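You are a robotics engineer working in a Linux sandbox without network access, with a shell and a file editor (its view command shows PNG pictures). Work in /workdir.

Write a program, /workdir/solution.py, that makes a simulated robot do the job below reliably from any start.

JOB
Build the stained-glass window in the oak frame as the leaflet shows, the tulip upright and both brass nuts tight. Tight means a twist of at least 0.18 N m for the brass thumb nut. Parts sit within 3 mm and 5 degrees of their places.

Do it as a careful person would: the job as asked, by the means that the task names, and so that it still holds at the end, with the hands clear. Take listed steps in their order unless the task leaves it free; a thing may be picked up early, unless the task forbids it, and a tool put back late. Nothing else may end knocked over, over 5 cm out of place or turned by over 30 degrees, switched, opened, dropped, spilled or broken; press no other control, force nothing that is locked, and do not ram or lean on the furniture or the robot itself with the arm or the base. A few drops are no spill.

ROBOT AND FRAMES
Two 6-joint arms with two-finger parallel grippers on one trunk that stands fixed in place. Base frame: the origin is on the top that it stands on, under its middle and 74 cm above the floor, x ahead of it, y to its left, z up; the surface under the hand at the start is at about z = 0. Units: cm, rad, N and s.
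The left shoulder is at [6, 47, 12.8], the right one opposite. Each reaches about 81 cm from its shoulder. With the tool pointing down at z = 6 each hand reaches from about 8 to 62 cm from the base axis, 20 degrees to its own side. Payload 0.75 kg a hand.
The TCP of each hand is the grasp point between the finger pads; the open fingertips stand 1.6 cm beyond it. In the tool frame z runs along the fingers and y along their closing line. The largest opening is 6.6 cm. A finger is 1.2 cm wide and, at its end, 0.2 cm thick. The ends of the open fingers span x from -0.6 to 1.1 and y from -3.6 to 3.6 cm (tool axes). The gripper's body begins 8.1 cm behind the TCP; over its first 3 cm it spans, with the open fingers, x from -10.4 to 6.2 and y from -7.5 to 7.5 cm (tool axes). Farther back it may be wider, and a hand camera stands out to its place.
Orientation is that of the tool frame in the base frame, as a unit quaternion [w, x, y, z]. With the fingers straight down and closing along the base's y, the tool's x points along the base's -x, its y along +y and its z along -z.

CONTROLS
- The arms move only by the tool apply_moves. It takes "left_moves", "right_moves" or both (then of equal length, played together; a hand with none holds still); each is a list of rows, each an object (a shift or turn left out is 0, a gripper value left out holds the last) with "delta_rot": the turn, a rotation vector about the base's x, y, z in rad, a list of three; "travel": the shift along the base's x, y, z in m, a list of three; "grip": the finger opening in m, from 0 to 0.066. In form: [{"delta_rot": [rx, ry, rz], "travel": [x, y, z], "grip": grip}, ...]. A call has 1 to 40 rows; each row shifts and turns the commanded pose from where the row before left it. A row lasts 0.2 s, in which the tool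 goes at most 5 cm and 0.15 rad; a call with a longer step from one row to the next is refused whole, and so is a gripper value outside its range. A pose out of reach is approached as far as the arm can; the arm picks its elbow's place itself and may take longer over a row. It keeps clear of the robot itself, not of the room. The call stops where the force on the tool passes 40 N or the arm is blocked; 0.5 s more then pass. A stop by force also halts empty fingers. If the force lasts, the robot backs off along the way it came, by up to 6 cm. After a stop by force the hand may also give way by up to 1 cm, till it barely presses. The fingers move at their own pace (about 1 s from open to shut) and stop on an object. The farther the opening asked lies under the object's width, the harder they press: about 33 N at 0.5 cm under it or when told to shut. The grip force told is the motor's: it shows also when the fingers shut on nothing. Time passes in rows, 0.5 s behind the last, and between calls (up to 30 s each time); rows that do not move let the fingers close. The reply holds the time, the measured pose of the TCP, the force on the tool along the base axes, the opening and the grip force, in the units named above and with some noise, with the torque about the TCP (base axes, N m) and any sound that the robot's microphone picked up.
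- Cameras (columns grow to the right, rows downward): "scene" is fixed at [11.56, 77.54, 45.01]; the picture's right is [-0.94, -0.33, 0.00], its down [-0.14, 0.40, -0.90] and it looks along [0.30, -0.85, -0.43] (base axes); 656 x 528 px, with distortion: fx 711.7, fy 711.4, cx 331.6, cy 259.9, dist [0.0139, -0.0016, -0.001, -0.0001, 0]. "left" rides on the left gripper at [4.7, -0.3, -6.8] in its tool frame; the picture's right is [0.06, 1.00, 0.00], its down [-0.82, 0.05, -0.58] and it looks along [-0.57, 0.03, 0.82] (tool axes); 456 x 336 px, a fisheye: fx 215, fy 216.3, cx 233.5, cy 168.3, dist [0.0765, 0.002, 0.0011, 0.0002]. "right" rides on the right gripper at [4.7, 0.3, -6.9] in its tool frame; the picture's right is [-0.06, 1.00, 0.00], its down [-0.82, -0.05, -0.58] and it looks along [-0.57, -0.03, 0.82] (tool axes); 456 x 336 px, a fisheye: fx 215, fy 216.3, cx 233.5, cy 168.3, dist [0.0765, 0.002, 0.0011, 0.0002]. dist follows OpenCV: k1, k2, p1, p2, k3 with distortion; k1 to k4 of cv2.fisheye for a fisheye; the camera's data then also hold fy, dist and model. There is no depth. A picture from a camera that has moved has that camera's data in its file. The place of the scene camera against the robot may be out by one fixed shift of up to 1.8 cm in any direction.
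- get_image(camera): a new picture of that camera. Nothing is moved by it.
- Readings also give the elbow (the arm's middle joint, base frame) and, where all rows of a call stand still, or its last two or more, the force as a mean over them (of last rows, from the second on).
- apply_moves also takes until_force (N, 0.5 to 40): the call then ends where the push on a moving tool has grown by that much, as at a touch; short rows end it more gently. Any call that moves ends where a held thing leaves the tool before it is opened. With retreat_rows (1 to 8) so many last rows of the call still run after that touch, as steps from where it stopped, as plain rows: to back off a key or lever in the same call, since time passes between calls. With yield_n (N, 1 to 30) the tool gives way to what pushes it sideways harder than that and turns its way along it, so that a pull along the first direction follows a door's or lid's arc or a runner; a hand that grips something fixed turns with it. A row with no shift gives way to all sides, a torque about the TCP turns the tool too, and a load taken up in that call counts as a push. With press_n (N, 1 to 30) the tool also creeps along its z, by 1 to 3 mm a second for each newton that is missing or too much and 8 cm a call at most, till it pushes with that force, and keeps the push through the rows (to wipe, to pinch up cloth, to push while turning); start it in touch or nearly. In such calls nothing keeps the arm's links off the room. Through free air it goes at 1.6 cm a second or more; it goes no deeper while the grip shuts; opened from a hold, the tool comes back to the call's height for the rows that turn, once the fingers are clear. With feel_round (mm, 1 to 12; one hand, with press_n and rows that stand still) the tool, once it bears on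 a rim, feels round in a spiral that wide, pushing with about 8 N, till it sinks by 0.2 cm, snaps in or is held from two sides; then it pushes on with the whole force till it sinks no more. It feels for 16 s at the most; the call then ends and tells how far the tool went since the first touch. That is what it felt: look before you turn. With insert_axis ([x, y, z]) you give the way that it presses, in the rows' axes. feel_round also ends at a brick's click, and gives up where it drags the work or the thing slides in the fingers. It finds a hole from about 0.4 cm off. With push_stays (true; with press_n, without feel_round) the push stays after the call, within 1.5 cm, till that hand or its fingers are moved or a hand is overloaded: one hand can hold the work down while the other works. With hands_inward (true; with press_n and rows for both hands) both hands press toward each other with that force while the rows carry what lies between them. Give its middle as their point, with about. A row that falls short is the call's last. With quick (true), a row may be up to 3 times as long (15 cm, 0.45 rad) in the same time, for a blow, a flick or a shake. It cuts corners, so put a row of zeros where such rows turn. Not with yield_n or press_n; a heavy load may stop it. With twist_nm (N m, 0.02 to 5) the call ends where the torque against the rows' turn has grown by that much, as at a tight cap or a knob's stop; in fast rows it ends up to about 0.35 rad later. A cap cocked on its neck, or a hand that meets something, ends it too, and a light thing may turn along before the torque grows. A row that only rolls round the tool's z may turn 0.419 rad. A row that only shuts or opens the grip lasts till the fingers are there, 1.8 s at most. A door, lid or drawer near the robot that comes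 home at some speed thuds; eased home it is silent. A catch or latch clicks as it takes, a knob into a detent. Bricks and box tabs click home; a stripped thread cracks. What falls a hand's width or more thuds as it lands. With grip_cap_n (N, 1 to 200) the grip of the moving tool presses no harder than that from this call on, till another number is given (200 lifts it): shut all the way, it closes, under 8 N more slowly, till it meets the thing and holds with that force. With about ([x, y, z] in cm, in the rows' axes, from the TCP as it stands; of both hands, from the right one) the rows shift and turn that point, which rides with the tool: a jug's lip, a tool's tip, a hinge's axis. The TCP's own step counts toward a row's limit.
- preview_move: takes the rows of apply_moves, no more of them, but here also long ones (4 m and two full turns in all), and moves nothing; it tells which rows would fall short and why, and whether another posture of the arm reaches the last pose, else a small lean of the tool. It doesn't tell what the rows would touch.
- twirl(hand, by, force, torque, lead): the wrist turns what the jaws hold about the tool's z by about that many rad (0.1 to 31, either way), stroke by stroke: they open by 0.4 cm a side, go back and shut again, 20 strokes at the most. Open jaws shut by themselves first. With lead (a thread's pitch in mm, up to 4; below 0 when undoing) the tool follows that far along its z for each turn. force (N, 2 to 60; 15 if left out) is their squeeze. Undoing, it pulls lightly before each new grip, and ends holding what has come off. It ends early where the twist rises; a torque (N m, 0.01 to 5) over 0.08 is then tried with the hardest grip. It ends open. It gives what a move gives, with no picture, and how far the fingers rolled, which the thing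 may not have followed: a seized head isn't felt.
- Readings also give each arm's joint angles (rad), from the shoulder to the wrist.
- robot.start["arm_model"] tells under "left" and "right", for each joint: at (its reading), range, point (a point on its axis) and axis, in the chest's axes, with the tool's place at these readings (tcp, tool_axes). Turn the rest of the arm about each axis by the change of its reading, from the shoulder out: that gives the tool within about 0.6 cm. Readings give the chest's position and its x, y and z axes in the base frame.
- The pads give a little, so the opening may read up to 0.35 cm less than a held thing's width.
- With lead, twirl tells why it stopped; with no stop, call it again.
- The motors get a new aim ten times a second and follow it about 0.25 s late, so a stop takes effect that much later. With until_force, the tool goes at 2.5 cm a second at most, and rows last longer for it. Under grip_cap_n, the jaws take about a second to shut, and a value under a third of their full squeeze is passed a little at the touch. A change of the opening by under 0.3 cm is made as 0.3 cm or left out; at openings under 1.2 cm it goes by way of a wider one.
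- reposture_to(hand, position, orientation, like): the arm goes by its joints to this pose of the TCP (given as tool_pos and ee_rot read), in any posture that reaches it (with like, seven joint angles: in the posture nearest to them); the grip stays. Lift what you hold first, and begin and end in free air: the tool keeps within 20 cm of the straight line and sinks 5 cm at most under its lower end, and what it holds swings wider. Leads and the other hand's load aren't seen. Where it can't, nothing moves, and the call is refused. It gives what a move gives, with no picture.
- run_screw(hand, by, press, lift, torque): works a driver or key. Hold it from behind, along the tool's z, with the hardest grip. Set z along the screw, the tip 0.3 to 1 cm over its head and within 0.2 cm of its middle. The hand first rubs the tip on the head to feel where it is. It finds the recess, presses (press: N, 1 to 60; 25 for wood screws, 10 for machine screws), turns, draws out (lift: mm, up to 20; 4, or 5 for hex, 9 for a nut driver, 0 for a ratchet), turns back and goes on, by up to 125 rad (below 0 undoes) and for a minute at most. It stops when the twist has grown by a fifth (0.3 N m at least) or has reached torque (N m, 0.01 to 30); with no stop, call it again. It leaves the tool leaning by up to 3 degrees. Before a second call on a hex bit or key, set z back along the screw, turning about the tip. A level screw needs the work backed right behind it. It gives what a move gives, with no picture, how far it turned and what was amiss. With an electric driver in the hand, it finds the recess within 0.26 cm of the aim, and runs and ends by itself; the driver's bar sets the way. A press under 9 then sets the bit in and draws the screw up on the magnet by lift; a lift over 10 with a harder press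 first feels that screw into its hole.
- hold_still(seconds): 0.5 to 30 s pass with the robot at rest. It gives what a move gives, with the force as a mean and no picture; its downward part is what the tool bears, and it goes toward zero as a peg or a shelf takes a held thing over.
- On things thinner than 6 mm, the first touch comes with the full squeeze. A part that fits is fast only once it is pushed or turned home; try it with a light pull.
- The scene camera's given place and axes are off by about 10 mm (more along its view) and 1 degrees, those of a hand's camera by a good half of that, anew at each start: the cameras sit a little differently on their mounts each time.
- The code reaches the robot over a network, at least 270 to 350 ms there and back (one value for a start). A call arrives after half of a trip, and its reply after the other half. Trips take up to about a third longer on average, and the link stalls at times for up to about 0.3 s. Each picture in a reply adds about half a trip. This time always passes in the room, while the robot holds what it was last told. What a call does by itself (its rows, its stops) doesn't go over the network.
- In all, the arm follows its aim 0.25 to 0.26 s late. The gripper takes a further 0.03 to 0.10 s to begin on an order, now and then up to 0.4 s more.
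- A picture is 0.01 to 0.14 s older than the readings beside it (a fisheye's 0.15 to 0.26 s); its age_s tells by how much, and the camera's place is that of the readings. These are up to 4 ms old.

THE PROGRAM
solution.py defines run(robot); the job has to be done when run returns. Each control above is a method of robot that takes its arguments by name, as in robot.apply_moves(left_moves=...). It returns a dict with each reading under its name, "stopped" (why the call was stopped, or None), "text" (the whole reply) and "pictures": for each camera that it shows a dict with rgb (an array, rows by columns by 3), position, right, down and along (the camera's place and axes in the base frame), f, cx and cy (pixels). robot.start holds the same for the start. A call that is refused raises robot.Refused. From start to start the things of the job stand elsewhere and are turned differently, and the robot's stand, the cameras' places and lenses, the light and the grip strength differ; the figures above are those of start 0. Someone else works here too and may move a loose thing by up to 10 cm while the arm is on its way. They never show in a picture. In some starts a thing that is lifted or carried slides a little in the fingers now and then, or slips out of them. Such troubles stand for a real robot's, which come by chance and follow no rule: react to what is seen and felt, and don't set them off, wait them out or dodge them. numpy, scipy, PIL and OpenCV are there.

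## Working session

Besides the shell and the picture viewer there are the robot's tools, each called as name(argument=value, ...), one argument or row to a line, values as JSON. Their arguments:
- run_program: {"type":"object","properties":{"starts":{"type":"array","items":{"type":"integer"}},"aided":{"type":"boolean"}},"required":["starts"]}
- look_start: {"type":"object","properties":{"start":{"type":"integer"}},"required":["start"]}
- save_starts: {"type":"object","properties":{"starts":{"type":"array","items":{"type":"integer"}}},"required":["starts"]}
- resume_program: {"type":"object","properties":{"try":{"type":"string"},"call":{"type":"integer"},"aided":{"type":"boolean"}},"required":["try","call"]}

Start 0 reads:
time: 0.0
left_tool_pos: [40.24, 28.7, 24.03]
left_ee_rot: [-0.006, 0.002, 1.0, 0.003]
left_ft_force: [-0.8, -0.5, -0.6]
left_wrist_torque: [-0.04, 0.02, 0.02]
left_grip_width: 6.6
left_grip_force: 0.0
left_joint angles: [0.49, 0.108, 0.0, 1.395, -0.002, 1.653, 0.487]
left_elbow: [14.1, 42.68, 42.01]
right_tool_pos: [34.29, -8.22, 25.98]
right_ee_rot: [-0.004, -0.002, 1.0, -0.006]
right_ft_force: [0.7, 0.5, 0.0]
right_wrist_torque: [-0.02, -0.02, 0.02]
right_grip_width: 6.6
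right_grip_force: 0.1
right_joint angles: [0.941, 0.52, 0.0, 0.709, 0.0, 1.929, 0.937]
right_elbow: [17.79, -30.79, 35.89]
chest position: [-0.0, 0.0, 12.79]
chest axes: [[1.0, -0.0004, 0.0], [0.0004, 1.0, 0.0], [0.0, 0.0, 1.0]]
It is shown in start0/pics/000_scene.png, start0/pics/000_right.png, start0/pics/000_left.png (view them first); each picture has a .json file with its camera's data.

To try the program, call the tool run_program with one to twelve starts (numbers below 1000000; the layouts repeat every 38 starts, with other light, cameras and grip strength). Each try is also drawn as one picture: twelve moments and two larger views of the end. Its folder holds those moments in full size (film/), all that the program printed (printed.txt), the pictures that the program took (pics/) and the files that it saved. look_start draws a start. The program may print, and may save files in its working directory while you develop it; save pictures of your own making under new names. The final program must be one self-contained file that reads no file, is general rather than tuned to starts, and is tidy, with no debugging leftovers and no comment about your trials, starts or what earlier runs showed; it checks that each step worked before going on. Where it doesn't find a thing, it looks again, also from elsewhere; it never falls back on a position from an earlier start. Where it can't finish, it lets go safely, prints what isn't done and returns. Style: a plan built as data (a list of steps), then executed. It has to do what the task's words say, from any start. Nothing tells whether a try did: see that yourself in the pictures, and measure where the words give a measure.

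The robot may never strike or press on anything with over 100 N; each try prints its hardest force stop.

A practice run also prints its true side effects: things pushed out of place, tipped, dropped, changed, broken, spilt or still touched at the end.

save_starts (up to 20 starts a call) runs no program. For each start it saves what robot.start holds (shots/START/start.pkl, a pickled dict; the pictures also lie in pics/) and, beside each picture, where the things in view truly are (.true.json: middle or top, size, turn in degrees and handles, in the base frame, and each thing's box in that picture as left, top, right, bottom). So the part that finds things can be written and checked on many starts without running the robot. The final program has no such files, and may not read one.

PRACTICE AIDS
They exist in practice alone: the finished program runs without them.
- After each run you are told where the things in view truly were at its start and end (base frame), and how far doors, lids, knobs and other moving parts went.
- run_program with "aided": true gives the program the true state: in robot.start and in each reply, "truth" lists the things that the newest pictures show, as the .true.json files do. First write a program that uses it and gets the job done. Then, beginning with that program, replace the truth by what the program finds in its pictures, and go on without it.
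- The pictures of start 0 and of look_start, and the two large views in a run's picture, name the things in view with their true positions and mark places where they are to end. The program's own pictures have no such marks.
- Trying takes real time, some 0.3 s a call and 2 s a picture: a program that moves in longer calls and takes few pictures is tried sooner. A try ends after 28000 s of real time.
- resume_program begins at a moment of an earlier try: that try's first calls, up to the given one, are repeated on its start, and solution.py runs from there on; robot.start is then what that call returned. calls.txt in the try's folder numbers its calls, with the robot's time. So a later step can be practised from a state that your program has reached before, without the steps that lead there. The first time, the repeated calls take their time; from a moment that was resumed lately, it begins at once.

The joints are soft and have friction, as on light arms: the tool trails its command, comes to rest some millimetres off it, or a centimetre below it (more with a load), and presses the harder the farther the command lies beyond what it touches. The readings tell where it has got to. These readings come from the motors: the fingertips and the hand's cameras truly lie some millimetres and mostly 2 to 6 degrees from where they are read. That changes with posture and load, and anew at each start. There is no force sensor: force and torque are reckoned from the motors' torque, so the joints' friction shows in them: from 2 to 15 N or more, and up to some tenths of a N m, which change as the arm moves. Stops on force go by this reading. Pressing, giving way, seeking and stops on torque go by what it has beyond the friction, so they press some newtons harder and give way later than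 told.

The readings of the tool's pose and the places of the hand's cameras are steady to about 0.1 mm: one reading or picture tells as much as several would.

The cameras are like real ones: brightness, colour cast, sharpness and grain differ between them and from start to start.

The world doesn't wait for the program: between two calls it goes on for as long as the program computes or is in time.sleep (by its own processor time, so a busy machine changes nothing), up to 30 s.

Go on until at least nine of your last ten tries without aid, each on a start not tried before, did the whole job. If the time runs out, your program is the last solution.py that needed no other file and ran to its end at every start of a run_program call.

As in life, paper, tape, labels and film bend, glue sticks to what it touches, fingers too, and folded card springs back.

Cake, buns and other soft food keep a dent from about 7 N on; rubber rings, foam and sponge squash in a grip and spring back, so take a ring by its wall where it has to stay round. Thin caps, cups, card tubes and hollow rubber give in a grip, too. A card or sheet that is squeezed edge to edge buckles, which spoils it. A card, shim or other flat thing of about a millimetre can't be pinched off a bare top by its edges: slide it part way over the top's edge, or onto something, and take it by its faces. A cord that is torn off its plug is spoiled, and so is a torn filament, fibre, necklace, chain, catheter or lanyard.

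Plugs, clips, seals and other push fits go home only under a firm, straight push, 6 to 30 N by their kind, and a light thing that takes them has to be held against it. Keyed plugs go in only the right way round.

```bash
cd /workdir; ls -laR . | head -50; cat start0/pics/*.json; nproc; free -g; python3 -V; python3 -c "import cv2, scipy, numpy; print(cv2.__version__, scipy.__version__, numpy.__version__)"
```

```text
.:
total 16
drwxr-xr-x  4 agent agent 4096 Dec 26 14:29 .
drwxr-xr-x 22 root  root  4096 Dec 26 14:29 ..
drwxr-xr-x  2 agent agent 4096 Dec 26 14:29 pics
drwxr-xr-x  3 agent agent 4096 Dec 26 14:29 start0

./pics:
total 8
drwxr-xr-x 2 agent agent 4096 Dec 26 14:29 .
drwxr-xr-x 4 agent agent 4096 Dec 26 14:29 ..

./start0:
total 12
drwxr-xr-x 3 agent agent 4096 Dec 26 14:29 .
drwxr-xr-x 4 agent agent 4096 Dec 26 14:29 ..
drwxr-xr-x 2 agent agent 4096 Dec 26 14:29 pics

./start0/pics:
total 924
drwxr-xr-x 2 agent agent   4096 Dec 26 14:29 .
drwxr-xr-x 3 agent agent   4096 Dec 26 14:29 ..
-rw-r--r-- 1 agent agent    268 Jan  1  1970 000_left.json
-rw-r--r-- 1 agent agent 215882 Jan  1  1970 000_left.png
-rw-r--r-- 1 agent agent    270 Jan  1  1970 000_right.json
-rw-r--r-- 1 agent agent 232359 Jan  1  1970 000_right.png
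-rw-r--r-- 1 agent agent    273 Jan  1  1970 000_scene.json
-rw-r--r-- 1 agent agent 473160 Jan  1  1970 000_scene.png
{"position": [35.67, 28.36, 30.98], "right": [-0.0531, 0.9985, 0.0089], "down": [0.8241, 0.0388, 0.5652], "along": [0.564, 0.0373, -0.8249], "f": 215.0, "cx": 233.5, "cy": 168.3, "fy": 216.3, "dist": [0.0765, 0.002, 0.0011, 0.0002], "model": "fisheye", "age_s": 0.183}{"position": [29.55, -7.88, 32.87], "right": [0.0594, 0.9982, -0.012], "down": [0.8221, -0.0421, 0.5678], "along": [0.5662, -0.0436, -0.8231], "f": 215.0, "cx": 233.5, "cy": 168.3, "fy": 216.3, "dist": [0.0765, 0.002, 0.0011, 0.0002], "model": "fisheye", "age_s": 0.247}{"position": [11.56, 77.54, 45.01], "right": [-0.9433, -0.332, 0.0], "down": [-0.1417, 0.4026, -0.9043], "along": [0.3003, -0.853, -0.4268], "f": 711.7, "cx": 331.6, "cy": 259.9, "fy": 711.4, "dist": [0.0139, -0.0016, -0.001, -0.0001, 0], "model": "radial", "age_s": 0.043}2
               total        used        free      shared  buff/cache   available
Mem:               3           0           3           0           0           3
Swap:              0           0           0
Python 3.13.15
4.12.0 1.16.1 2.3.5
```

View /workdir/start0/pics/000_scene.png

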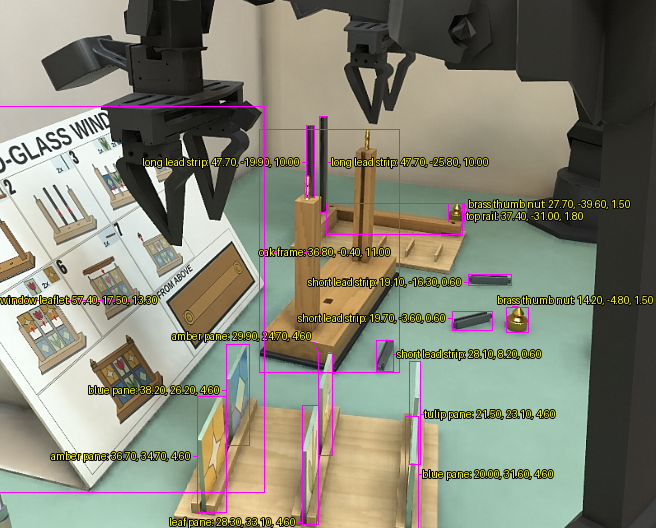

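View /workdir/start0/pics/000_right.png

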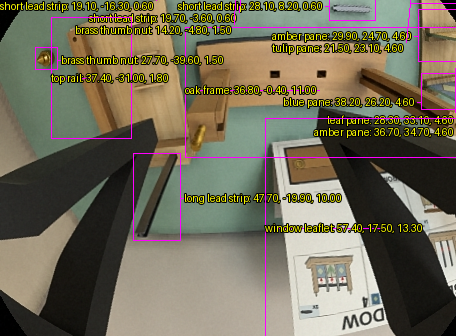

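View /workdir/start0/pics/000_left.png

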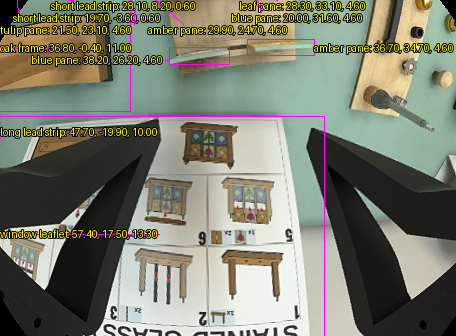

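save_starts(
  starts=[0,1,2,3,4,5,6,7,8,9,10,11,12,13,14,15,16,17,18,19],
)

```text
shots/0: start.pkl, pics/000_scene.true.json, pics/000_right.true.json, pics/000_left.true.json
shots/1: start.pkl, pics/000_scene.true.json, pics/000_right.true.json, pics/000_left.true.json
shots/2: start.pkl, pics/000_scene.true.json, pics/000_right.true.json, pics/000_left.true.json
shots/3: start.pkl, pics/000_scene.true.json, pics/000_right.true.json, pics/000_left.true.json
shots/4: start.pkl, pics/000_scene.true.json, pics/000_right.true.json, pics/000_left.true.json
shots/5: start.pkl, pics/000_scene.true.json, pics/000_right.true.json, pics/000_left.true.json
shots/6: start.pkl, pics/000_scene.true.json, pics/000_right.true.json, pics/000_left.true.json
shots/7: start.pkl, pics/000_scene.true.json, pics/000_right.true.json, pics/000_left.true.json
shots/8: start.pkl, pics/000_scene.true.json, pics/000_right.true.json, pics/000_left.true.json
shots/9: start.pkl, pics/000_scene.true.json, pics/000_right.true.json, pics/000_left.true.json
shots/10: start.pkl, pics/000_scene.true.json, pics/000_right.true.json, pics/000_left.true.json
shots/11: start.pkl, pics/000_scene.true.json, pics/000_right.true.json, pics/000_left.true.json
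shots/12: start.pkl, pics/000_scene.true.json, pics/000_right.true.json, pics/000_left.true.json
shots/13: start.pkl, pics/000_scene.true.json, pics/000_right.true.json, pics/000_left.true.json
shots/14: start.pkl, pics/000_scene.true.json, pics/000_right.true.json, pics/000_left.true.json
shots/15: start.pkl, pics/000_scene.true.json, pics/000_right.true.json, pics/000_left.true.json
shots/16: start.pkl, pics/000_scene.true.json, pics/000_right.true.json, pics/000_left.true.json
shots/17: start.pkl, pics/000_scene.true.json, pics/000_right.true.json, pics/000_left.true.json
shots/18: start.pkl, pics/000_scene.true.json, pics/000_right.true.json, pics/000_left.true.json
shots/19: start.pkl, pics/000_scene.true.json, pics/000_right.true.json, pics/000_left.true.json
```

look_start(
  start=1,
)

```text
time: 0.0
left_tool_pos: [32.39, 13.93, 23.87]
left_ee_rot: [-0.005, 0.004, 1.0, 0.007]
left_ft_force: [-0.6, -0.1, -0.3]
left_wrist_torque: [-0.01, 0.04, 0.0]
left_grip_width: 6.6
left_grip_force: 0.0
left_joint angles: [0.897, 0.236, 0.0, 1.227, 0.0, 1.696, 0.89]
left_elbow: [13.99, 37.02, 40.62]
right_tool_pos: [31.66, -15.38, 23.92]
right_ee_rot: [-0.006, -0.002, 1.0, -0.005]
right_ft_force: [0.1, 0.0, 0.5]
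right_wrist_torque: [0.01, -0.03, -0.03]
right_grip_width: 6.6
right_grip_force: 0.0
right_joint angles: [0.887, 0.178, 0.0, 1.306, 0.003, 1.676, 0.883]
right_elbow: [12.99, -38.29, 41.29]
chest position: [-0.01, 0.02, 12.79]
chest axes: [[1.0, -0.0004, 0.0], [0.0004, 1.0, 0.0], [0.0, 0.0, 1.0]]
pictures: runs/002_start1/pics/000_scene.png, runs/002_start1/pics/000_right.png, runs/002_start1/pics/000_left.png
```

```bash
cd /workdir; ls -R shots/0; cat shots/0/pics/000_scene.true.json; python3 -c "
import pickle
d=pickle.load(open('shots/0/start.pkl','rb'))
for k,v in d.items():
    if k=='pictures':
        for c,p in v.items():
            print(c,{a:(b if a!='rgb' else b.shape) for a,b in p.items()})
    else: print(k,repr(v))
"
```

```text
shots/0:
pics
start.pkl

shots/0/pics:
000_left.json
000_left.png
000_left.true.json
000_right.json
000_right.png
000_right.true.json
000_scene.json
000_scene.png
000_scene.true.json
{"time_s": 0.0, "things": [{"name": "oak frame", "centre": [36.8, -0.4, 11.0], "size": [27.0, 9.6, 21.9], "yaw": -92.0, "tilt": 0, "foot_top_z": [0.0, 21.9], "box": [259, 129, 399, 372]}, {"name": "long lead strip", "centre": [47.7, -19.9, 10.0], "size": [1.2, 0.9, 18.4], "yaw": -90.0, "tilt": 0, "foot_top_z": [0.8, 19.3], "box": [306, 125, 314, 197]}, {"name": "long lead strip", "centre": [47.7, -25.8, 10.0], "size": [1.2, 0.9, 18.4], "yaw": -90.0, "tilt": 0, "foot_top_z": [0.8, 19.3], "box": [319, 116, 327, 212]}, {"name": "short lead strip", "centre": [28.1, 8.2, 0.6], "size": [6.0, 0.9, 1.2], "yaw": 92.0, "tilt": 0, "foot_top_z": [0.0, 1.2], "box": [376, 340, 393, 371]}, {"name": "short lead strip", "centre": [19.1, -16.3, 0.6], "size": [6.0, 0.9, 1.2], "yaw": -165.0, "tilt": 0, "foot_top_z": [0.0, 1.2], "box": [468, 274, 511, 285]}, {"name": "short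 lead strip", "centre": [19.7, -3.6, 0.6], "size": [6.0, 0.9, 1.2], "yaw": 44.0, "tilt": 0, "foot_top_z": [0.0, 1.2], "box": [452, 311, 492, 330]}, {"name": "blue pane", "centre": [38.2, 26.2, 4.6], "size": [6.0, 0.4, 7.6], "yaw": -79.0, "tilt": 0, "foot_top_z": [0.8, 8.4], "box": [226, 344, 249, 445]}, {"name": "leaf pane", "centre": [28.3, 33.1, 4.6], "size": [6.0, 0.4, 7.6], "yaw": -79.0, "tilt": 0, "foot_top_z": [0.8, 8.4], "box": [302, 405, 318, 524]}, {"name": "blue pane", "centre": [20.0, 31.6, 4.6], "size": [6.0, 0.4, 7.6], "yaw": -79.0, "tilt": 0, "foot_top_z": [0.8, 8.4], "box": [405, 416, 418, 529]}, {"name": "amber pane", "centre": [29.9, 24.7, 4.6], "size": [6.0, 0.4, 7.6], "yaw": -79.0, "tilt": 0, "foot_top_z": [0.8, 8.4], "box": [318, 353, 332, 455]}, {"name": "tulip pane", "centre": [21.5, 23.1, 4.6], "size": [6.0, 0.4, 7.6], "yaw": -79.0, "tilt": 0, "foot_top_z": [0.8, 8.4], "box": [409, 361, 420, 464]}, {"name": "amber pane", "centre": [36.7, 34.7, 4.6], "size": [6.0, 0.4, 7.6], "yaw": -79.0, "tilt": 0, "foot_top_z": [0.8, 8.4], "box": [197, 396, 226, 512]}, {"name": "top rail", "centre": [37.4, -31.0, 1.8], "size": [23.6, 2.4, 1.9], "yaw": 0.0, "tilt": 0, "foot_top_z": [0.8, 2.7], "box": [326, 203, 462, 234]}, {"name": "brass thumb nut", "centre": [27.7, -39.6, 1.5], "size": [2.6, 2.6, 3.0], "yaw": 78.0, "tilt": 0, "foot_top_z": [0.0, 3.0], "box": [448, 203, 464, 221]}, {"name": "brass thumb nut", "centre": [14.2, -4.8, 1.5], "size": [2.6, 2.6, 3.0], "yaw": 6.0, "tilt": 0, "foot_top_z": [0.0, 3.0], "box": [506, 307, 528, 332]}, {"name": "window leaflet", "centre": [57.4, 17.5, 13.3], "size": [42.0, 19.3, 26.5], "yaw": -88.0, "tilt": 0, "foot_top_z": [0.0, 26.5], "box": [-5, 106, 264, 492]}]}stopped None
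text 'time: 0.0\nleft_tool_pos: [40.24, 28.7, 24.03]\nleft_ee_rot: [-0.006, 0.002, 1.0, 0.003]\nleft_ft_force: [-0.8, -0.5, -0.6]\nleft_wrist_torque: [-0.04, 0.02, 0.02]\nleft_grip_width: 6.6\nleft_grip_force: 0.0\nleft_joint angles: [0.49, 0.108, 0.0, 1.395, -0.002, 1.653, 0.487]\nleft_elbow: [14.1, 42.68, 42.01]\nright_tool_pos: [34.29, -8.22, 25.98]\nright_ee_rot: [-0.004, -0.002, 1.0, -0.006]\nright_ft_force: [0.7, 0.5, 0.0]\nright_wrist_torque: [-0.02, -0.02, 0.02]\nright_grip_width: 6.6\nright_grip_force: 0.1\nright_joint angles: [0.941, 0.52, 0.0, 0.709, 0.0, 1.929, 0.937]\nright_elbow: [17.79, -30.79, 35.89]\nchest position: [-0.0, 0.0, 12.79]\nchest axes: [[1.0, -0.0004, 0.0], [0.0004, 1.0, 0.0], [0.0, 0.0, 1.0]]'
time 0.0
left_tool_pos [40.24, 28.7, 24.03]
left_ee_rot [-0.006, 0.002, 1.0, 0.003]
left_ft_force [-0.8, -0.5, -0.6]
left_wrist_torque [-0.04, 0.02, 0.02]
left_grip_width 6.6
left_grip_force 0.0
left_joint angles [0.49, 0.108, 0.0, 1.395, -0.002, 1.653, 0.487]
left_elbow [14.1, 42.68, 42.01]
right_tool_pos [34.29, -8.22, 25.98]
right_ee_rot [-0.004, -0.002, 1.0, -0.006]
right_ft_force [0.7, 0.5, 0.0]
right_wrist_torque [-0.02, -0.02, 0.02]
right_grip_width 6.6
right_grip_force 0.1
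right_joint angles [0.941, 0.52, 0.0, 0.709, 0.0, 1.929, 0.937]
right_elbow [17.79, -30.79, 35.89]
chest position [-0.0, 0.0, 12.79]
chest axes [[1.0, -0.0004, 0.0], [0.0004, 1.0, 0.0], [0.0, 0.0, 1.0]]
scene {'position': array([11.56, 77.54, 45.01]), 'right': array([-0.9433, -0.332 ,  0.    ]), 'down': array([-0.1417,  0.4026, -0.9043]), 'along': array([ 0.3003, -0.853 , -0.4268]), 'f': 711.7, 'cx': 331.6, 'cy': 259.9, 'fy': 711.4, 'dist': array([ 0.0139, -0.0016, -0.001 , -0.0001,  0.    ]), 'model': 'radial', 'age_s': 0.043, 'rgb': (528, 656, 3)}
right {'position': array([29.55, -7.88, 32.87]), 'right': array([ 0.0594,  0.9982, -0.012 ]), 'down': array([ 0.8221, -0.0421,  0.5678]), 'along': array([ 0.5662, -0.0436, -0.8231]), 'f': 215.0, 'cx': 233.5, 'cy': 168.3, 'fy': 216.3, 'dist': array([0.0765, 0.002 , 0.0011, 0.0002]), 'model': 'fisheye', 'age_s': 0.247, 'rgb': (336, 456, 3)}
left {'position': array([35.67, 28.36, 30.98]), 'right': array([-0.0531,  0.9985,  0.0089]), 'down': array([0.8241, 0.0388, 0.5652]), 'along': array([ 0.564 ,  0.0373, -0.8249]), 'f': 215.0, 'cx': 233.5, 'cy': 168.3, 'fy': 216.3, 'dist': array([0.0765, 0.002 , 0.0011, 0.0002]), 'model': 'fisheye', 'age_s': 0.183, 'rgb': (336, 456, 3)}
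arm_model {'left': {'at': [0.49114, 0.10856, 0.0, 1.39487, -0.00105, 1.65248, 0.48677], 'range': [[-3.05433, 3.05433], [-1.81514, 1.22173], [0.0, 0.0], [0.03491, 3.10669], [-3.05433, 3.05433], [-1.8326, 2.19911], [-3.05433, 3.05433]], 'point': [[6.0, 47.0, -4.8], [6.0, 47.0, 0.0], [6.0, 47.0, 0.0], [14.09, 42.67, 29.18], [31.68, 33.26, 30.52], [40.48, 28.56, 31.2], [40.35, 28.64, 20.72]], 'axis': [[0.0, 0.0, -1.0], [0.4717, 0.8818, 0.0], [0.0, 0.0, 0.0], [0.4717, 0.8818, 0.0], [-0.8798, 0.4706, -0.0671], [0.4716, 0.8818, 0.0011], [0.0122, -0.0077, 0.9999]], 'slides': [False, False, False, False, False, False, False], 'tcp': [40.25, 28.71, 11.22], 'tool_axes': [[-0.9999, 0.0035, 0.0115], [0.0036, 1.0, 0.0077], [-0.0114, 0.0077, -0.9999]]}, 'right': {'at': [0.94073, 0.51941, 0.0, 0.7093, 0.00052, 1.92807, 0.93672], 'range': [[-3.05433, 3.05433], [-1.81514, 1.22173], [0.0, 0.0], [0.03491, 3.10669], [-3.05433, 3.05433], [-1.8326, 2.19911], [-3.05433, 3.05433]], 'point': [[6.0, -47.0, -4.8], [6.0, -47.0, 0.0], [6.0, -47.0, 0.0], [17.82, -30.79, 23.09], [28.92, -15.57, 29.8], [34.47, -7.96, 33.16], [34.37, -8.08, 22.68]], 'axis': [[0.0, 0.0, 1.0], [-0.808, 0.5892, 0.0], [0.0, 0.0, 0.0], [-0.808, 0.5892, 0.0], [0.5551, 0.7612, 0.3355], [-0.8081, 0.589, 0.0006], [-0.0094, -0.012, -0.9999]], 'slides': [False, False, False, False, False, False, False], 'tcp': [34.29, -8.19, 13.18], 'tool_axes': [[-1.0, -0.0033, 0.0086], [-0.0034, 0.9999, -0.0119], [-0.0086, -0.012, -0.9999]]}}
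```

View /workdir/runs/002_start1/pics/000_scene.png

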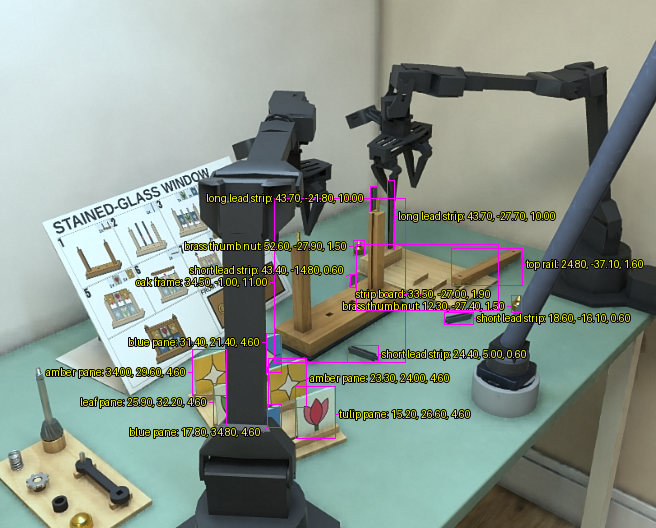

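```bash
cd /workdir; mkdir -p dev tmp; cat > dev/mont.py <<'E'
import pickle,sys,numpy as np,cv2
cam=sys.argv[1]; ids=[int(a) for a in sys.argv[3:]]
ims=[]
for i in ids:
    d=pickle.load(open(f'shots/{i}/start.pkl','rb'))
    im=d['pictures'][cam]['rgb'][:,:,::-1].copy()
    cv2.putText(im,str(i),(5,20),0,0.7,(0,0,255),2)
    ims.append(im)
H=max(i.shape[0] for i in ims);W=max(i.shape[1] for i in ims)
ims=[cv2.copyMakeBorder(i,0,H-i.shape[0],0,W-i.shape[1],0) for i in ims]
n=3
while len(ims)%n: ims.append(ims[0]*0)
cv2.imwrite(sys.argv[2],np.vstack([np.hstack(ims[i:i+n]) for i in range(0,len(ims),n)]))
E
python3 dev/mont.py scene tmp/m0.png 0 1 2 3 4 5; python3 dev/mont.py scene tmp/m1.png 6 7 8 9 10 11;python3 dev/mont.py scene tmp/m2.png 12 13 14 15 16 17
```

```text
(no output)
```

View /workdir/tmp/m0.png

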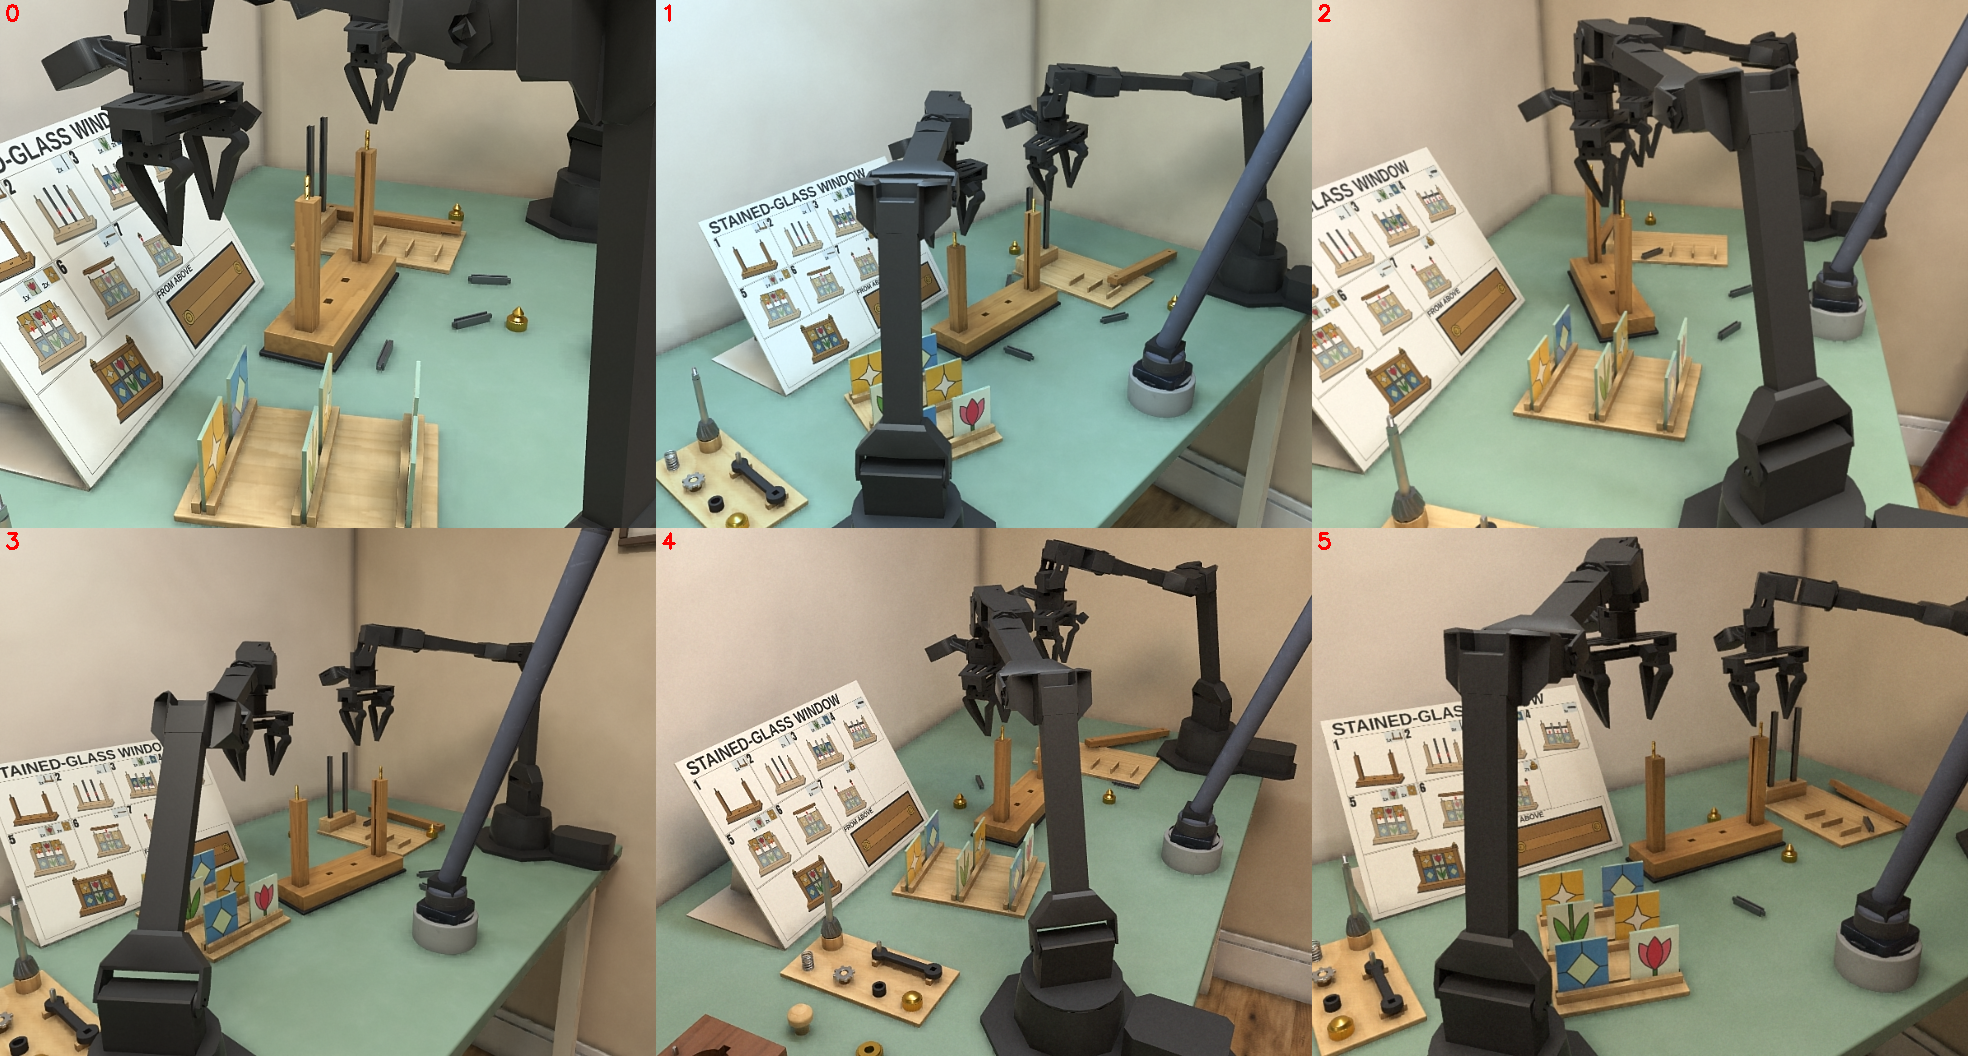

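View /workdir/tmp/m1.png

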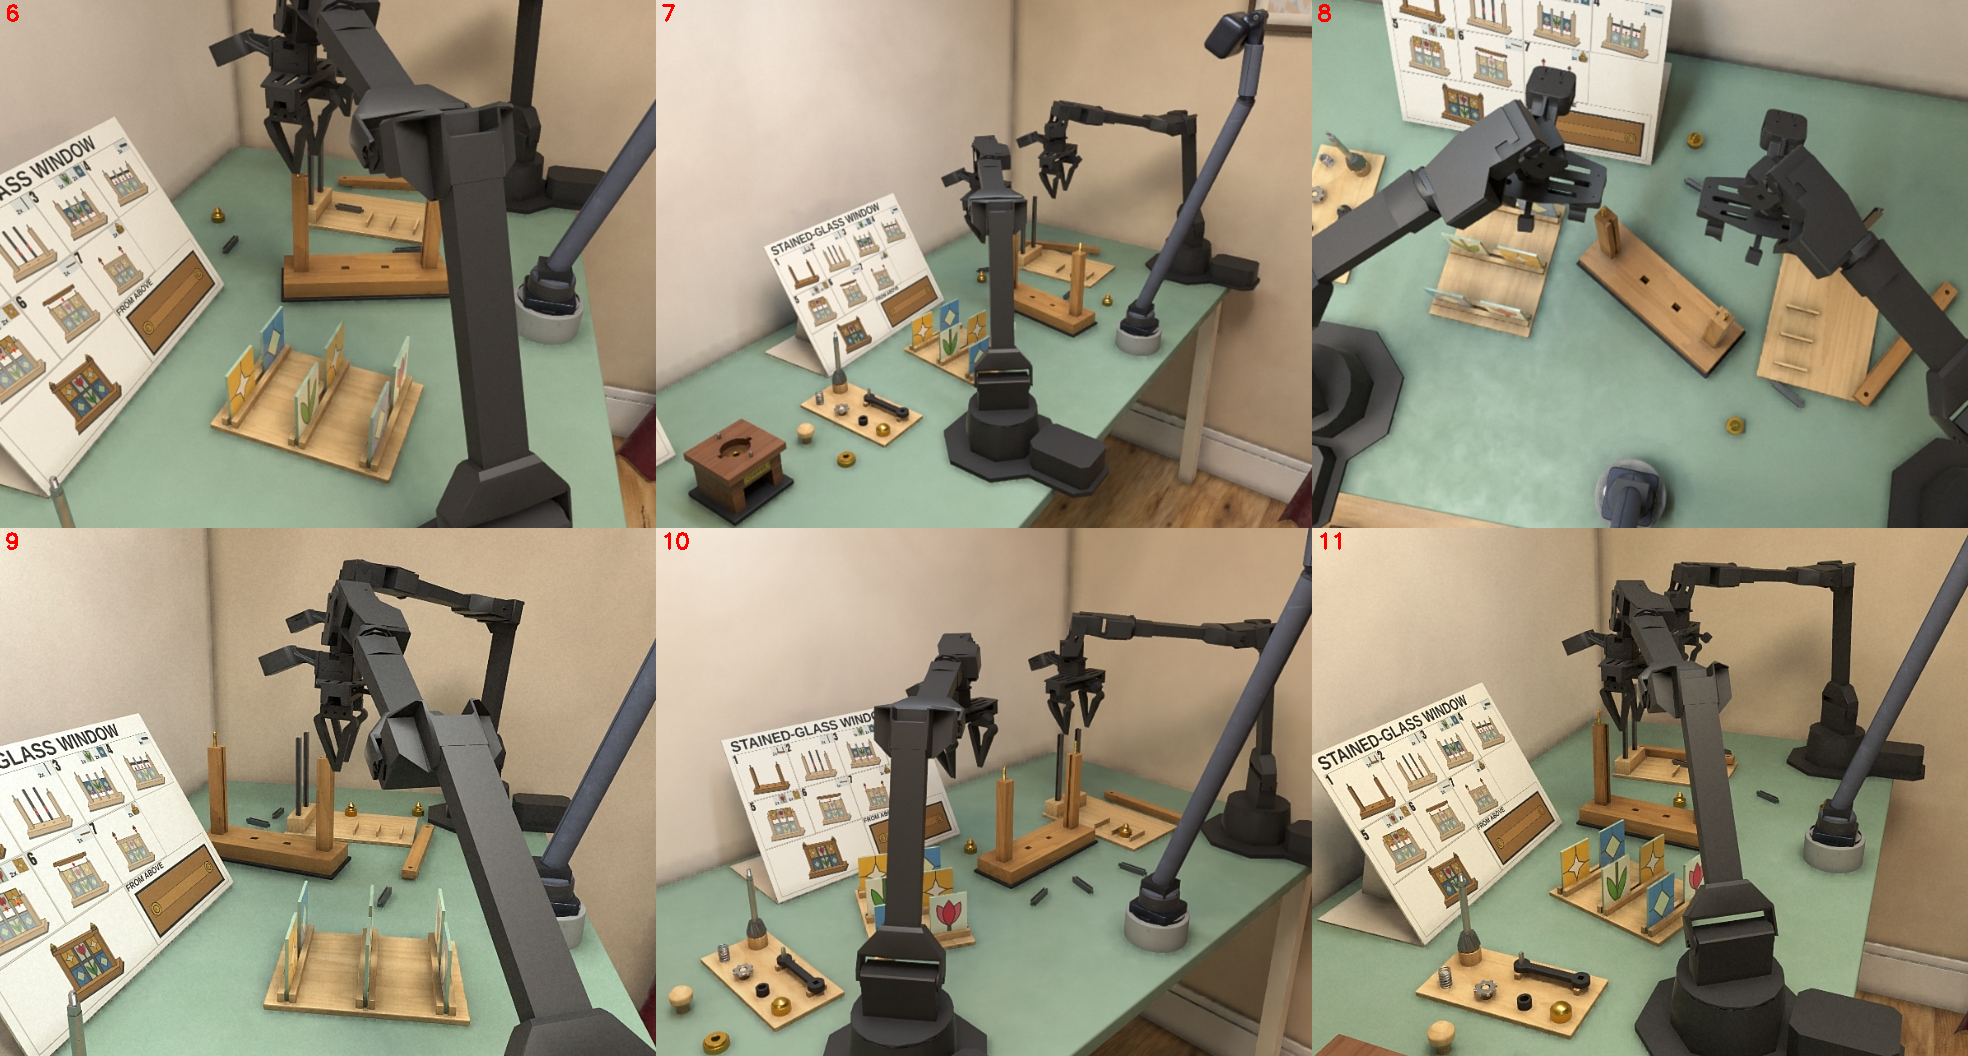

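save_starts(
  starts=[20,21,22,23,24,25,26,27,28,29,30,31,32,33,34,35,36,37],
)

```text
shots/20: start.pkl, pics/000_scene.true.json, pics/000_right.true.json, pics/000_left.true.json
shots/21: start.pkl, pics/000_scene.true.json, pics/000_right.true.json, pics/000_left.true.json
shots/22: start.pkl, pics/000_scene.true.json, pics/000_right.true.json, pics/000_left.true.json
shots/23: start.pkl, pics/000_scene.true.json, pics/000_right.true.json, pics/000_left.true.json
shots/24: start.pkl, pics/000_scene.true.json, pics/000_right.true.json, pics/000_left.true.json
shots/25: start.pkl, pics/000_scene.true.json, pics/000_right.true.json, pics/000_left.true.json
shots/26: start.pkl, pics/000_scene.true.json, pics/000_right.true.json, pics/000_left.true.json
shots/27: start.pkl, pics/000_scene.true.json, pics/000_right.true.json, pics/000_left.true.json
shots/28: start.pkl, pics/000_scene.true.json, pics/000_right.true.json, pics/000_left.true.json
shots/29: start.pkl, pics/000_scene.true.json, pics/000_right.true.json, pics/000_left.true.json
shots/30: start.pkl, pics/000_scene.true.json, pics/000_right.true.json, pics/000_left.true.json
shots/31: start.pkl, pics/000_scene.true.json, pics/000_right.true.json, pics/000_left.true.json
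shots/32: start.pkl, pics/000_scene.true.json, pics/000_right.true.json, pics/000_left.true.json
shots/33: start.pkl, pics/000_scene.true.json, pics/000_right.true.json, pics/000_left.true.json
shots/34: start.pkl, pics/000_scene.true.json, pics/000_right.true.json, pics/000_left.true.json
shots/35: start.pkl, pics/000_scene.true.json, pics/000_right.true.json, pics/000_left.true.json
shots/36: start.pkl, pics/000_scene.true.json, pics/000_right.true.json, pics/000_left.true.json
shots/37: start.pkl, pics/000_scene.true.json, pics/000_right.true.json, pics/000_left.true.json
```

```bash
cd /workdir; cat > dev/tr.py <<'E'
import json,glob,pickle,numpy as np
def truth(i):
    out=[]
    for c in ['scene','left','right']:
        for t in json.load(open(f'/workdir/shots/{i}/pics/000_{c}.true.json'))['things']:
            if not any(o['name']==t['name'] and np.allclose(o['centre'],t['centre'],atol=.2) for o in out): out.append(t)
    return out
if __name__=='__main__':
  for i in range(38):
    T=truth(i)
    d=pickle.load(open(f'/workdir/shots/{i}/start.pkl','rb'))
    s=f'{i}: cam {np.round(d["pictures"]["scene"]["position"]).astype(int).tolist()} '
    for n,a in [('oak frame','F'),('long lead strip','L'),('short lead strip','S'),('top rail','R'),('brass thumb nut','N'),('tulip pane','T'),('window leaflet','W'),('strip board','B')]:
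        for t in T:
            if t['name']==n: s+=f" {a}({t['centre'][0]:.0f},{t['centre'][1]:.0f}"+(f",{t['centre'][2]}" if a in 'SRN' else '')+(f";{t['yaw']:.0f}" if a!='N' else '')+(f",t{t['tilt']}" if t['tilt'] else '')+')'
    print(s)
E
sleep 20; python3 dev/tr.py
```

```text
0: cam [12, 78, 45]  F(37,-0;-92) L(48,-20;-90) L(48,-26;-90) S(28,8,0.6;92) S(19,-16,0.6;-165) S(20,-4,0.6;44) R(37,-31,1.8;0) N(28,-40,1.5) N(14,-5,1.5) T(22,23;-79) W(57,18;-88)
1: cam [-42, 85, 67]  F(34,-1;-90) L(44,-22;-90) L(44,-28;-90) S(43,-15,0.6;125) S(24,5,0.6;8) S(19,-16,0.6;64) R(25,-37,1.6;-92,t4) N(53,-28,1.5) N(12,-27,1.5) T(15,27;-108) B(34,-27;-90)
2: cam [10, 90, 47]  F(37,1;121) L(42,-19;-83) L(42,-24;-83) S(15,-8,0.6;-133) S(16,7,0.6;-119) S(34,-19,1.4;-124) R(47,-31,1.0;-85) N(39,-40,1.5) N(14,-30,1.5) T(21,21;-89) B(32,-25;-83)
3: cam [-34, 69, 44]  F(24,-5;-98) L(45,-26;-90) L(45,-32;-90) S(9,-13,0.6;178) S(40,-35,1.4;-90) S(13,-19,0.6;-130) R(35,-44,1.0;-6) N(23,-37,2.3) N(50,-18,1.5) T(25,15;-91)
4: cam [-13, 112, 66]  F(33,-3;89) L(38,-29;-93) L(38,-35;-93) S(47,-11,0.6;-53) S(34,-33,1.4;118) S(18,-24,0.5;178,t90) R(24,-48,1.4;52,t3) N(19,-15,1.5) N(46,-0,1.5) T(24,17;-81)
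5: cam [-41, 61, 50]  F(37,-3;-94) L(47,-28;-95) L(47,-34;-95) S(19,4,0.6;8) S(27,-33,1.4;141) S(50,-1,0.6;125) R(34,-42,1.4;-13,t24) N(27,-13,1.5) N(47,-13,1.5) T(12,25;-109) B(37,-32;-95)
6: cam [13, 78, 54]  F(28,-3;19) L(42,-22;-92) L(42,-28;-92) S(53,-8,0.6;-91) S(22,-15,0.6;-155) S(36,-27,1.4;-6) R(30,-42,1.0;-169) N(60,-17,1.5) N(61,-3,1.5) T(18,22;-96) B(32,-27;-92)
7: cam [-50, 135, 82]  F(26,-1;-10) L(45,-23;-89) L(45,-29;-89) S(51,-14,0.6;-127) S(44,-14,0.6;-58) S(25,-13,0.6;-88) R(41,-38,1.5;26,t7) N(15,-14,1.5) N(48,-8,1.5) T(21,23;-97)
8: cam [6, -1, 107]  F(29,1;59) L(43,-20;-94) L(42,-26;-94) S(48,-2,0.6;69) S(49,-25,0.6;-116) S(18,-20,0.6;61) R(29,-37,1.4;149,t5) N(57,0,1.5) N(12,-13,1.5) T(22,23;-93) B(32,-24;-94)
9: cam [16, 77, 41]  F(43,-17;-11) L(41,-31;-92) L(41,-37;-92) S(48,-40,0.6;84) S(50,-34,0.6;-22) S(22,-5,0.6;79) R(18,-24,1.0;-97) N(18,-48,1.5) N(32,-42,2.3) T(14,10;-86)
10: cam [-50, 89, 63]  F(32,-7;-89) L(42,-26;-91) L(42,-32;-91) S(18,-4,0.6;-16) S(21,5,0.6;104) S(15,-16,0.6;5) R(29,-42,1.0;178) N(43,0,1.5) N(24,-27,2.3) T(22,25;-117) B(32,-31;-91)
11: cam [-8, 114, 60]  F(34,0;175) L(49,-24;-88) L(49,-30;-88) S(37,-31,1.4;-15) S(16,-21,0.6;149) S(32,-44,0.6;152) R(39,-35,1.8;2) N(4,-19,1.5) N(32,-12,1.5) T(18,22;-108) B(39,-29;-88)
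12: cam [-65, 92, 57]  F(20,-5;10) L(45,-40;-116) L(42,-45;-116) S(40,-35,1.4;-102) S(46,-11,0.6;-119) R(28,-53,1.4;-168,t4) N(42,-2,1.5) N(1,-24,1.5) T(24,9;-87)
13: cam [-22, 106, 71]  F(34,-6;-174) L(50,-27;-99) L(50,-33;-99) S(19,7,0.6;27) S(18,-21,0.6;46) S(38,-17,0.6;172) R(33,-40,1.4;-28,t24) N(37,6,1.5) N(44,-17,1.5) T(23,22;-75)
14: cam [-72, 125, 77]  F(14,-20;-137) L(44,-42;-90) L(44,-48;-90) S(54,-29,0.6;-76) S(30,-59,0.6;134) S(43,-57,0.6;167) R(49,-37,1.0;-3) N(38,-22,1.5) N(32,-53,2.3) T(25,5;-109)
15: cam [-7, 74, 50]  F(39,-2;-96) L(38,-27;-100) L(37,-33;-100) S(21,-13,0.6;-171) S(52,-10,0.6;-153) S(14,-11,0.6;-90) R(11,-19,1.3;3,t20) N(20,1,1.5) N(48,-22,1.5) T(17,28;-118)
16: cam [-15, 68, 55]  F(39,-7;-179) L(41,-26;-90) L(41,-32;-90) S(33,-36,1.4;105) S(13,-32,0.6;50) S(14,-9,0.6;86) R(18,-20,1.0;-177) N(30,-43,1.5) N(45,-15,1.5) T(16,11;-96)
17: cam [-31, 142, 59]  F(35,-3;-93) L(49,-30;-105) L(47,-36;-105) S(26,-11,0.6;-93) S(25,-30,1.4;148,t18) S(19,7,0.6;-24) R(34,-46,1.4;56,t3) N(44,-10,1.5) N(13,-21,1.5) T(20,25;-91) W(55,16;-93)
18: cam [-29, 55, 49]  F(29,6;-163) L(40,-25;-84) L(40,-31;-84) S(30,-23,1.3;-92,t16) S(25,-14,0.6;118) S(14,-25,0.6;129) R(32,-45,1.4;-68,t3) N(44,-15,1.5) N(58,-27,1.5) T(19,22;-75) B(30,-31;-84)
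19: cam [-4, 12, 108]  F(43,-13;15) L(38,-26;-91) L(38,-32;-91) S(17,-18,0.6;-155) S(10,-11,0.6;-101) S(13,-28,0.6;66) R(34,-44,1.0;171) N(47,3,1.5) N(44,-25,1.5) T(17,12;-82)
20: cam [7, 88, 38]  F(35,-3;-91) L(48,-24;-79) L(50,-30;-79) S(22,-16,0.6;24) S(20,-25,0.6;-100) S(46,-13,0.6;113) R(30,-43,1.4;-12,t24) N(56,-9,1.5) N(25,7,1.5) T(24,23;-97) B(39,-32;-79)
21: cam [11, 89, 34]  F(19,-9;178) L(55,-24;-89) L(55,-30;-89) S(31,-25,1.1;51,t14) S(16,2,0.6;69) S(44,-12,0.6;69) R(50,-39,1.0;179) N(38,-32,2.3) N(36,-5,1.5) T(26,23;-114) B(45,-30;-89)
22: cam [8, 83, 44]  F(32,2;-173) L(48,-26;-94) L(48,-32;-94) S(25,-12,0.6;-20) S(50,-17,0.6;-171) S(17,-25,0.6;63) R(38,-44,1.4;-139,t4) N(54,-2,1.5) N(32,-13,1.5) T(22,14;-84)
23: cam [-72, 121, 79]  F(36,-1;-89) L(43,-24;-91) L(43,-30;-91) S(25,-14,0.6;-32) S(45,-6,0.6;-133) S(36,-42,0.6;78) R(33,-35,1.8;-1) N(18,-9,1.5) N(20,-3,1.5) T(29,20;-70) B(33,-29;-91)
24: cam [-35, 60, 43]  F(34,1;143) L(44,-22;-90) L(44,-28;-90) S(25,-21,1.4;-54) S(53,-14,0.6;-161) S(17,-26,0.6;70) R(44,-39,1.0;174) N(40,-33,2.3) N(29,-32,2.3) T(15,24;-103) B(34,-27;-90)
25: cam [18, 91, 46]  F(51,-4;-174) L(45,-24;-89) L(45,-29;-89) S(32,-34,1.4;109) S(27,-2,0.6;-101) S(51,-20,0.6;-94) R(19,-13,1.0;-7) N(49,8,1.5) N(6,-21,1.5) T(23,21;-83) B(35,-29;-89)
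26: cam [-6, 84, 42]  F(37,0;-82) L(49,-24;-80) L(50,-30;-80) S(24,-3,0.6;-105) S(14,-6,0.6;-71) S(26,-30,0.5;-79,t90) R(37,-43,1.4;170,t24) N(52,-2,1.5) N(54,-7,1.5) T(30,21;-63)
27: cam [-11, 117, 60]  F(34,0;-166) L(44,-20;-87) L(44,-26;-87) S(14,2,0.6;-138) S(25,-27,1.4;45) S(33,-13,0.6;-151) R(44,-39,1.0;-170) N(7,-14,1.5) N(54,-4,1.5) T(28,21;-102)
28: cam [-46, 94, 56]  F(26,-4;-83) L(39,-28;-70) L(41,-33;-70) S(17,-39,0.6;-33) S(39,-2,0.6;50) S(32,-26,0.5;30,t90) R(41,-38,1.8;14) N(12,-9,1.5) N(42,-8,1.5) T(19,16;-60) B(32,-36;-70)
29: cam [12, 110, 61]  F(20,-4;-118) L(41,-25;-90) L(41,-31;-90) S(47,-37,0.6;-114) S(28,-30,1.4;-161) S(30,-45,0.6;65) R(31,-36,1.8;0) N(38,-15,1.5) N(-0,-26,1.5) T(14,19;-84) W(51,16;-105)
30: cam [10, 81, 44]  F(33,1;82) L(38,-23;-92) L(38,-29;-92) S(52,-16,0.6;-8) S(35,-42,0.6;114) S(18,-7,0.6;-43) R(46,-32,1.0;109) N(45,12,1.5) N(16,-22,2.3) T(19,21;-71) B(28,-28;-92)
31: cam [-38, 68, 38]  F(24,-6;177) L(43,-21;-87) L(44,-27;-87) S(51,-29,0.6;-45) S(44,3,0.6;22) S(28,-30,1.4;-154) R(36,-38,1.4;-11,t24) N(14,-22,1.5) N(45,-3,1.5) T(13,14;-80) B(33,-27;-87)
32: cam [-26, 67, 51]  F(41,-12;-179) L(39,-26;-94) L(38,-32;-94) S(17,-2,0.6;-157) S(12,-18,0.6;-31) S(10,-30,0.6;162) R(38,-42,1.5;-29,t6) N(2,-14,1.5) N(46,-28,1.5) T(15,14;-88)
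33: cam [16, 96, 40]  F(29,-4;-157) L(39,-22;-90) L(39,-28;-90) S(30,-18,0.6;2) S(45,-24,0.6;100) S(32,-39,0.6;-79) R(31,-32,1.8;180) N(48,-12,1.5) N(48,-34,1.5) T(12,16;-68) B(28,-27;-90)
34: cam [0, 82, 45]  F(35,-2;-92) L(44,-21;-90) L(44,-27;-90) S(53,-6,0.6;-125) S(25,-3,0.6;-178) S(34,-38,0.6;-162) R(29,-28,1.8;-174) N(35,-22,2.3) N(44,-5,1.5) T(25,28;-117) B(34,-26;-90)
35: cam [12, 91, 37]  F(31,-2;3) L(44,-22;-90) L(44,-28;-90) S(51,-23,0.6;-177) S(18,-29,0.6;-103) S(41,-40,0.6;-1) R(30,-26,1.8;82) N(56,-12,1.5) N(48,-37,1.5) T(27,15;-61)
36: cam [13, 72, 44]  F(24,-4;-17) L(47,-27;-85) L(47,-33;-85) S(21,-20,0.6;60) S(37,-40,1.4;103) S(28,-38,1.4;-105) R(54,-38,1.5;-174,t4) N(35,-49,1.5) N(47,-15,1.5) T(22,18;-108)
37: cam [-11, 75, 43]  F(13,0;-80) L(42,-25;-67) L(44,-30;-67) S(28,-43,1.4;31) S(45,-18,0.6;-179) S(23,-27,0.8;134,t6) R(37,-12,1.0;-178) N(23,-19,1.5) N(26,-39,2.3) T(26,20;-110)
```

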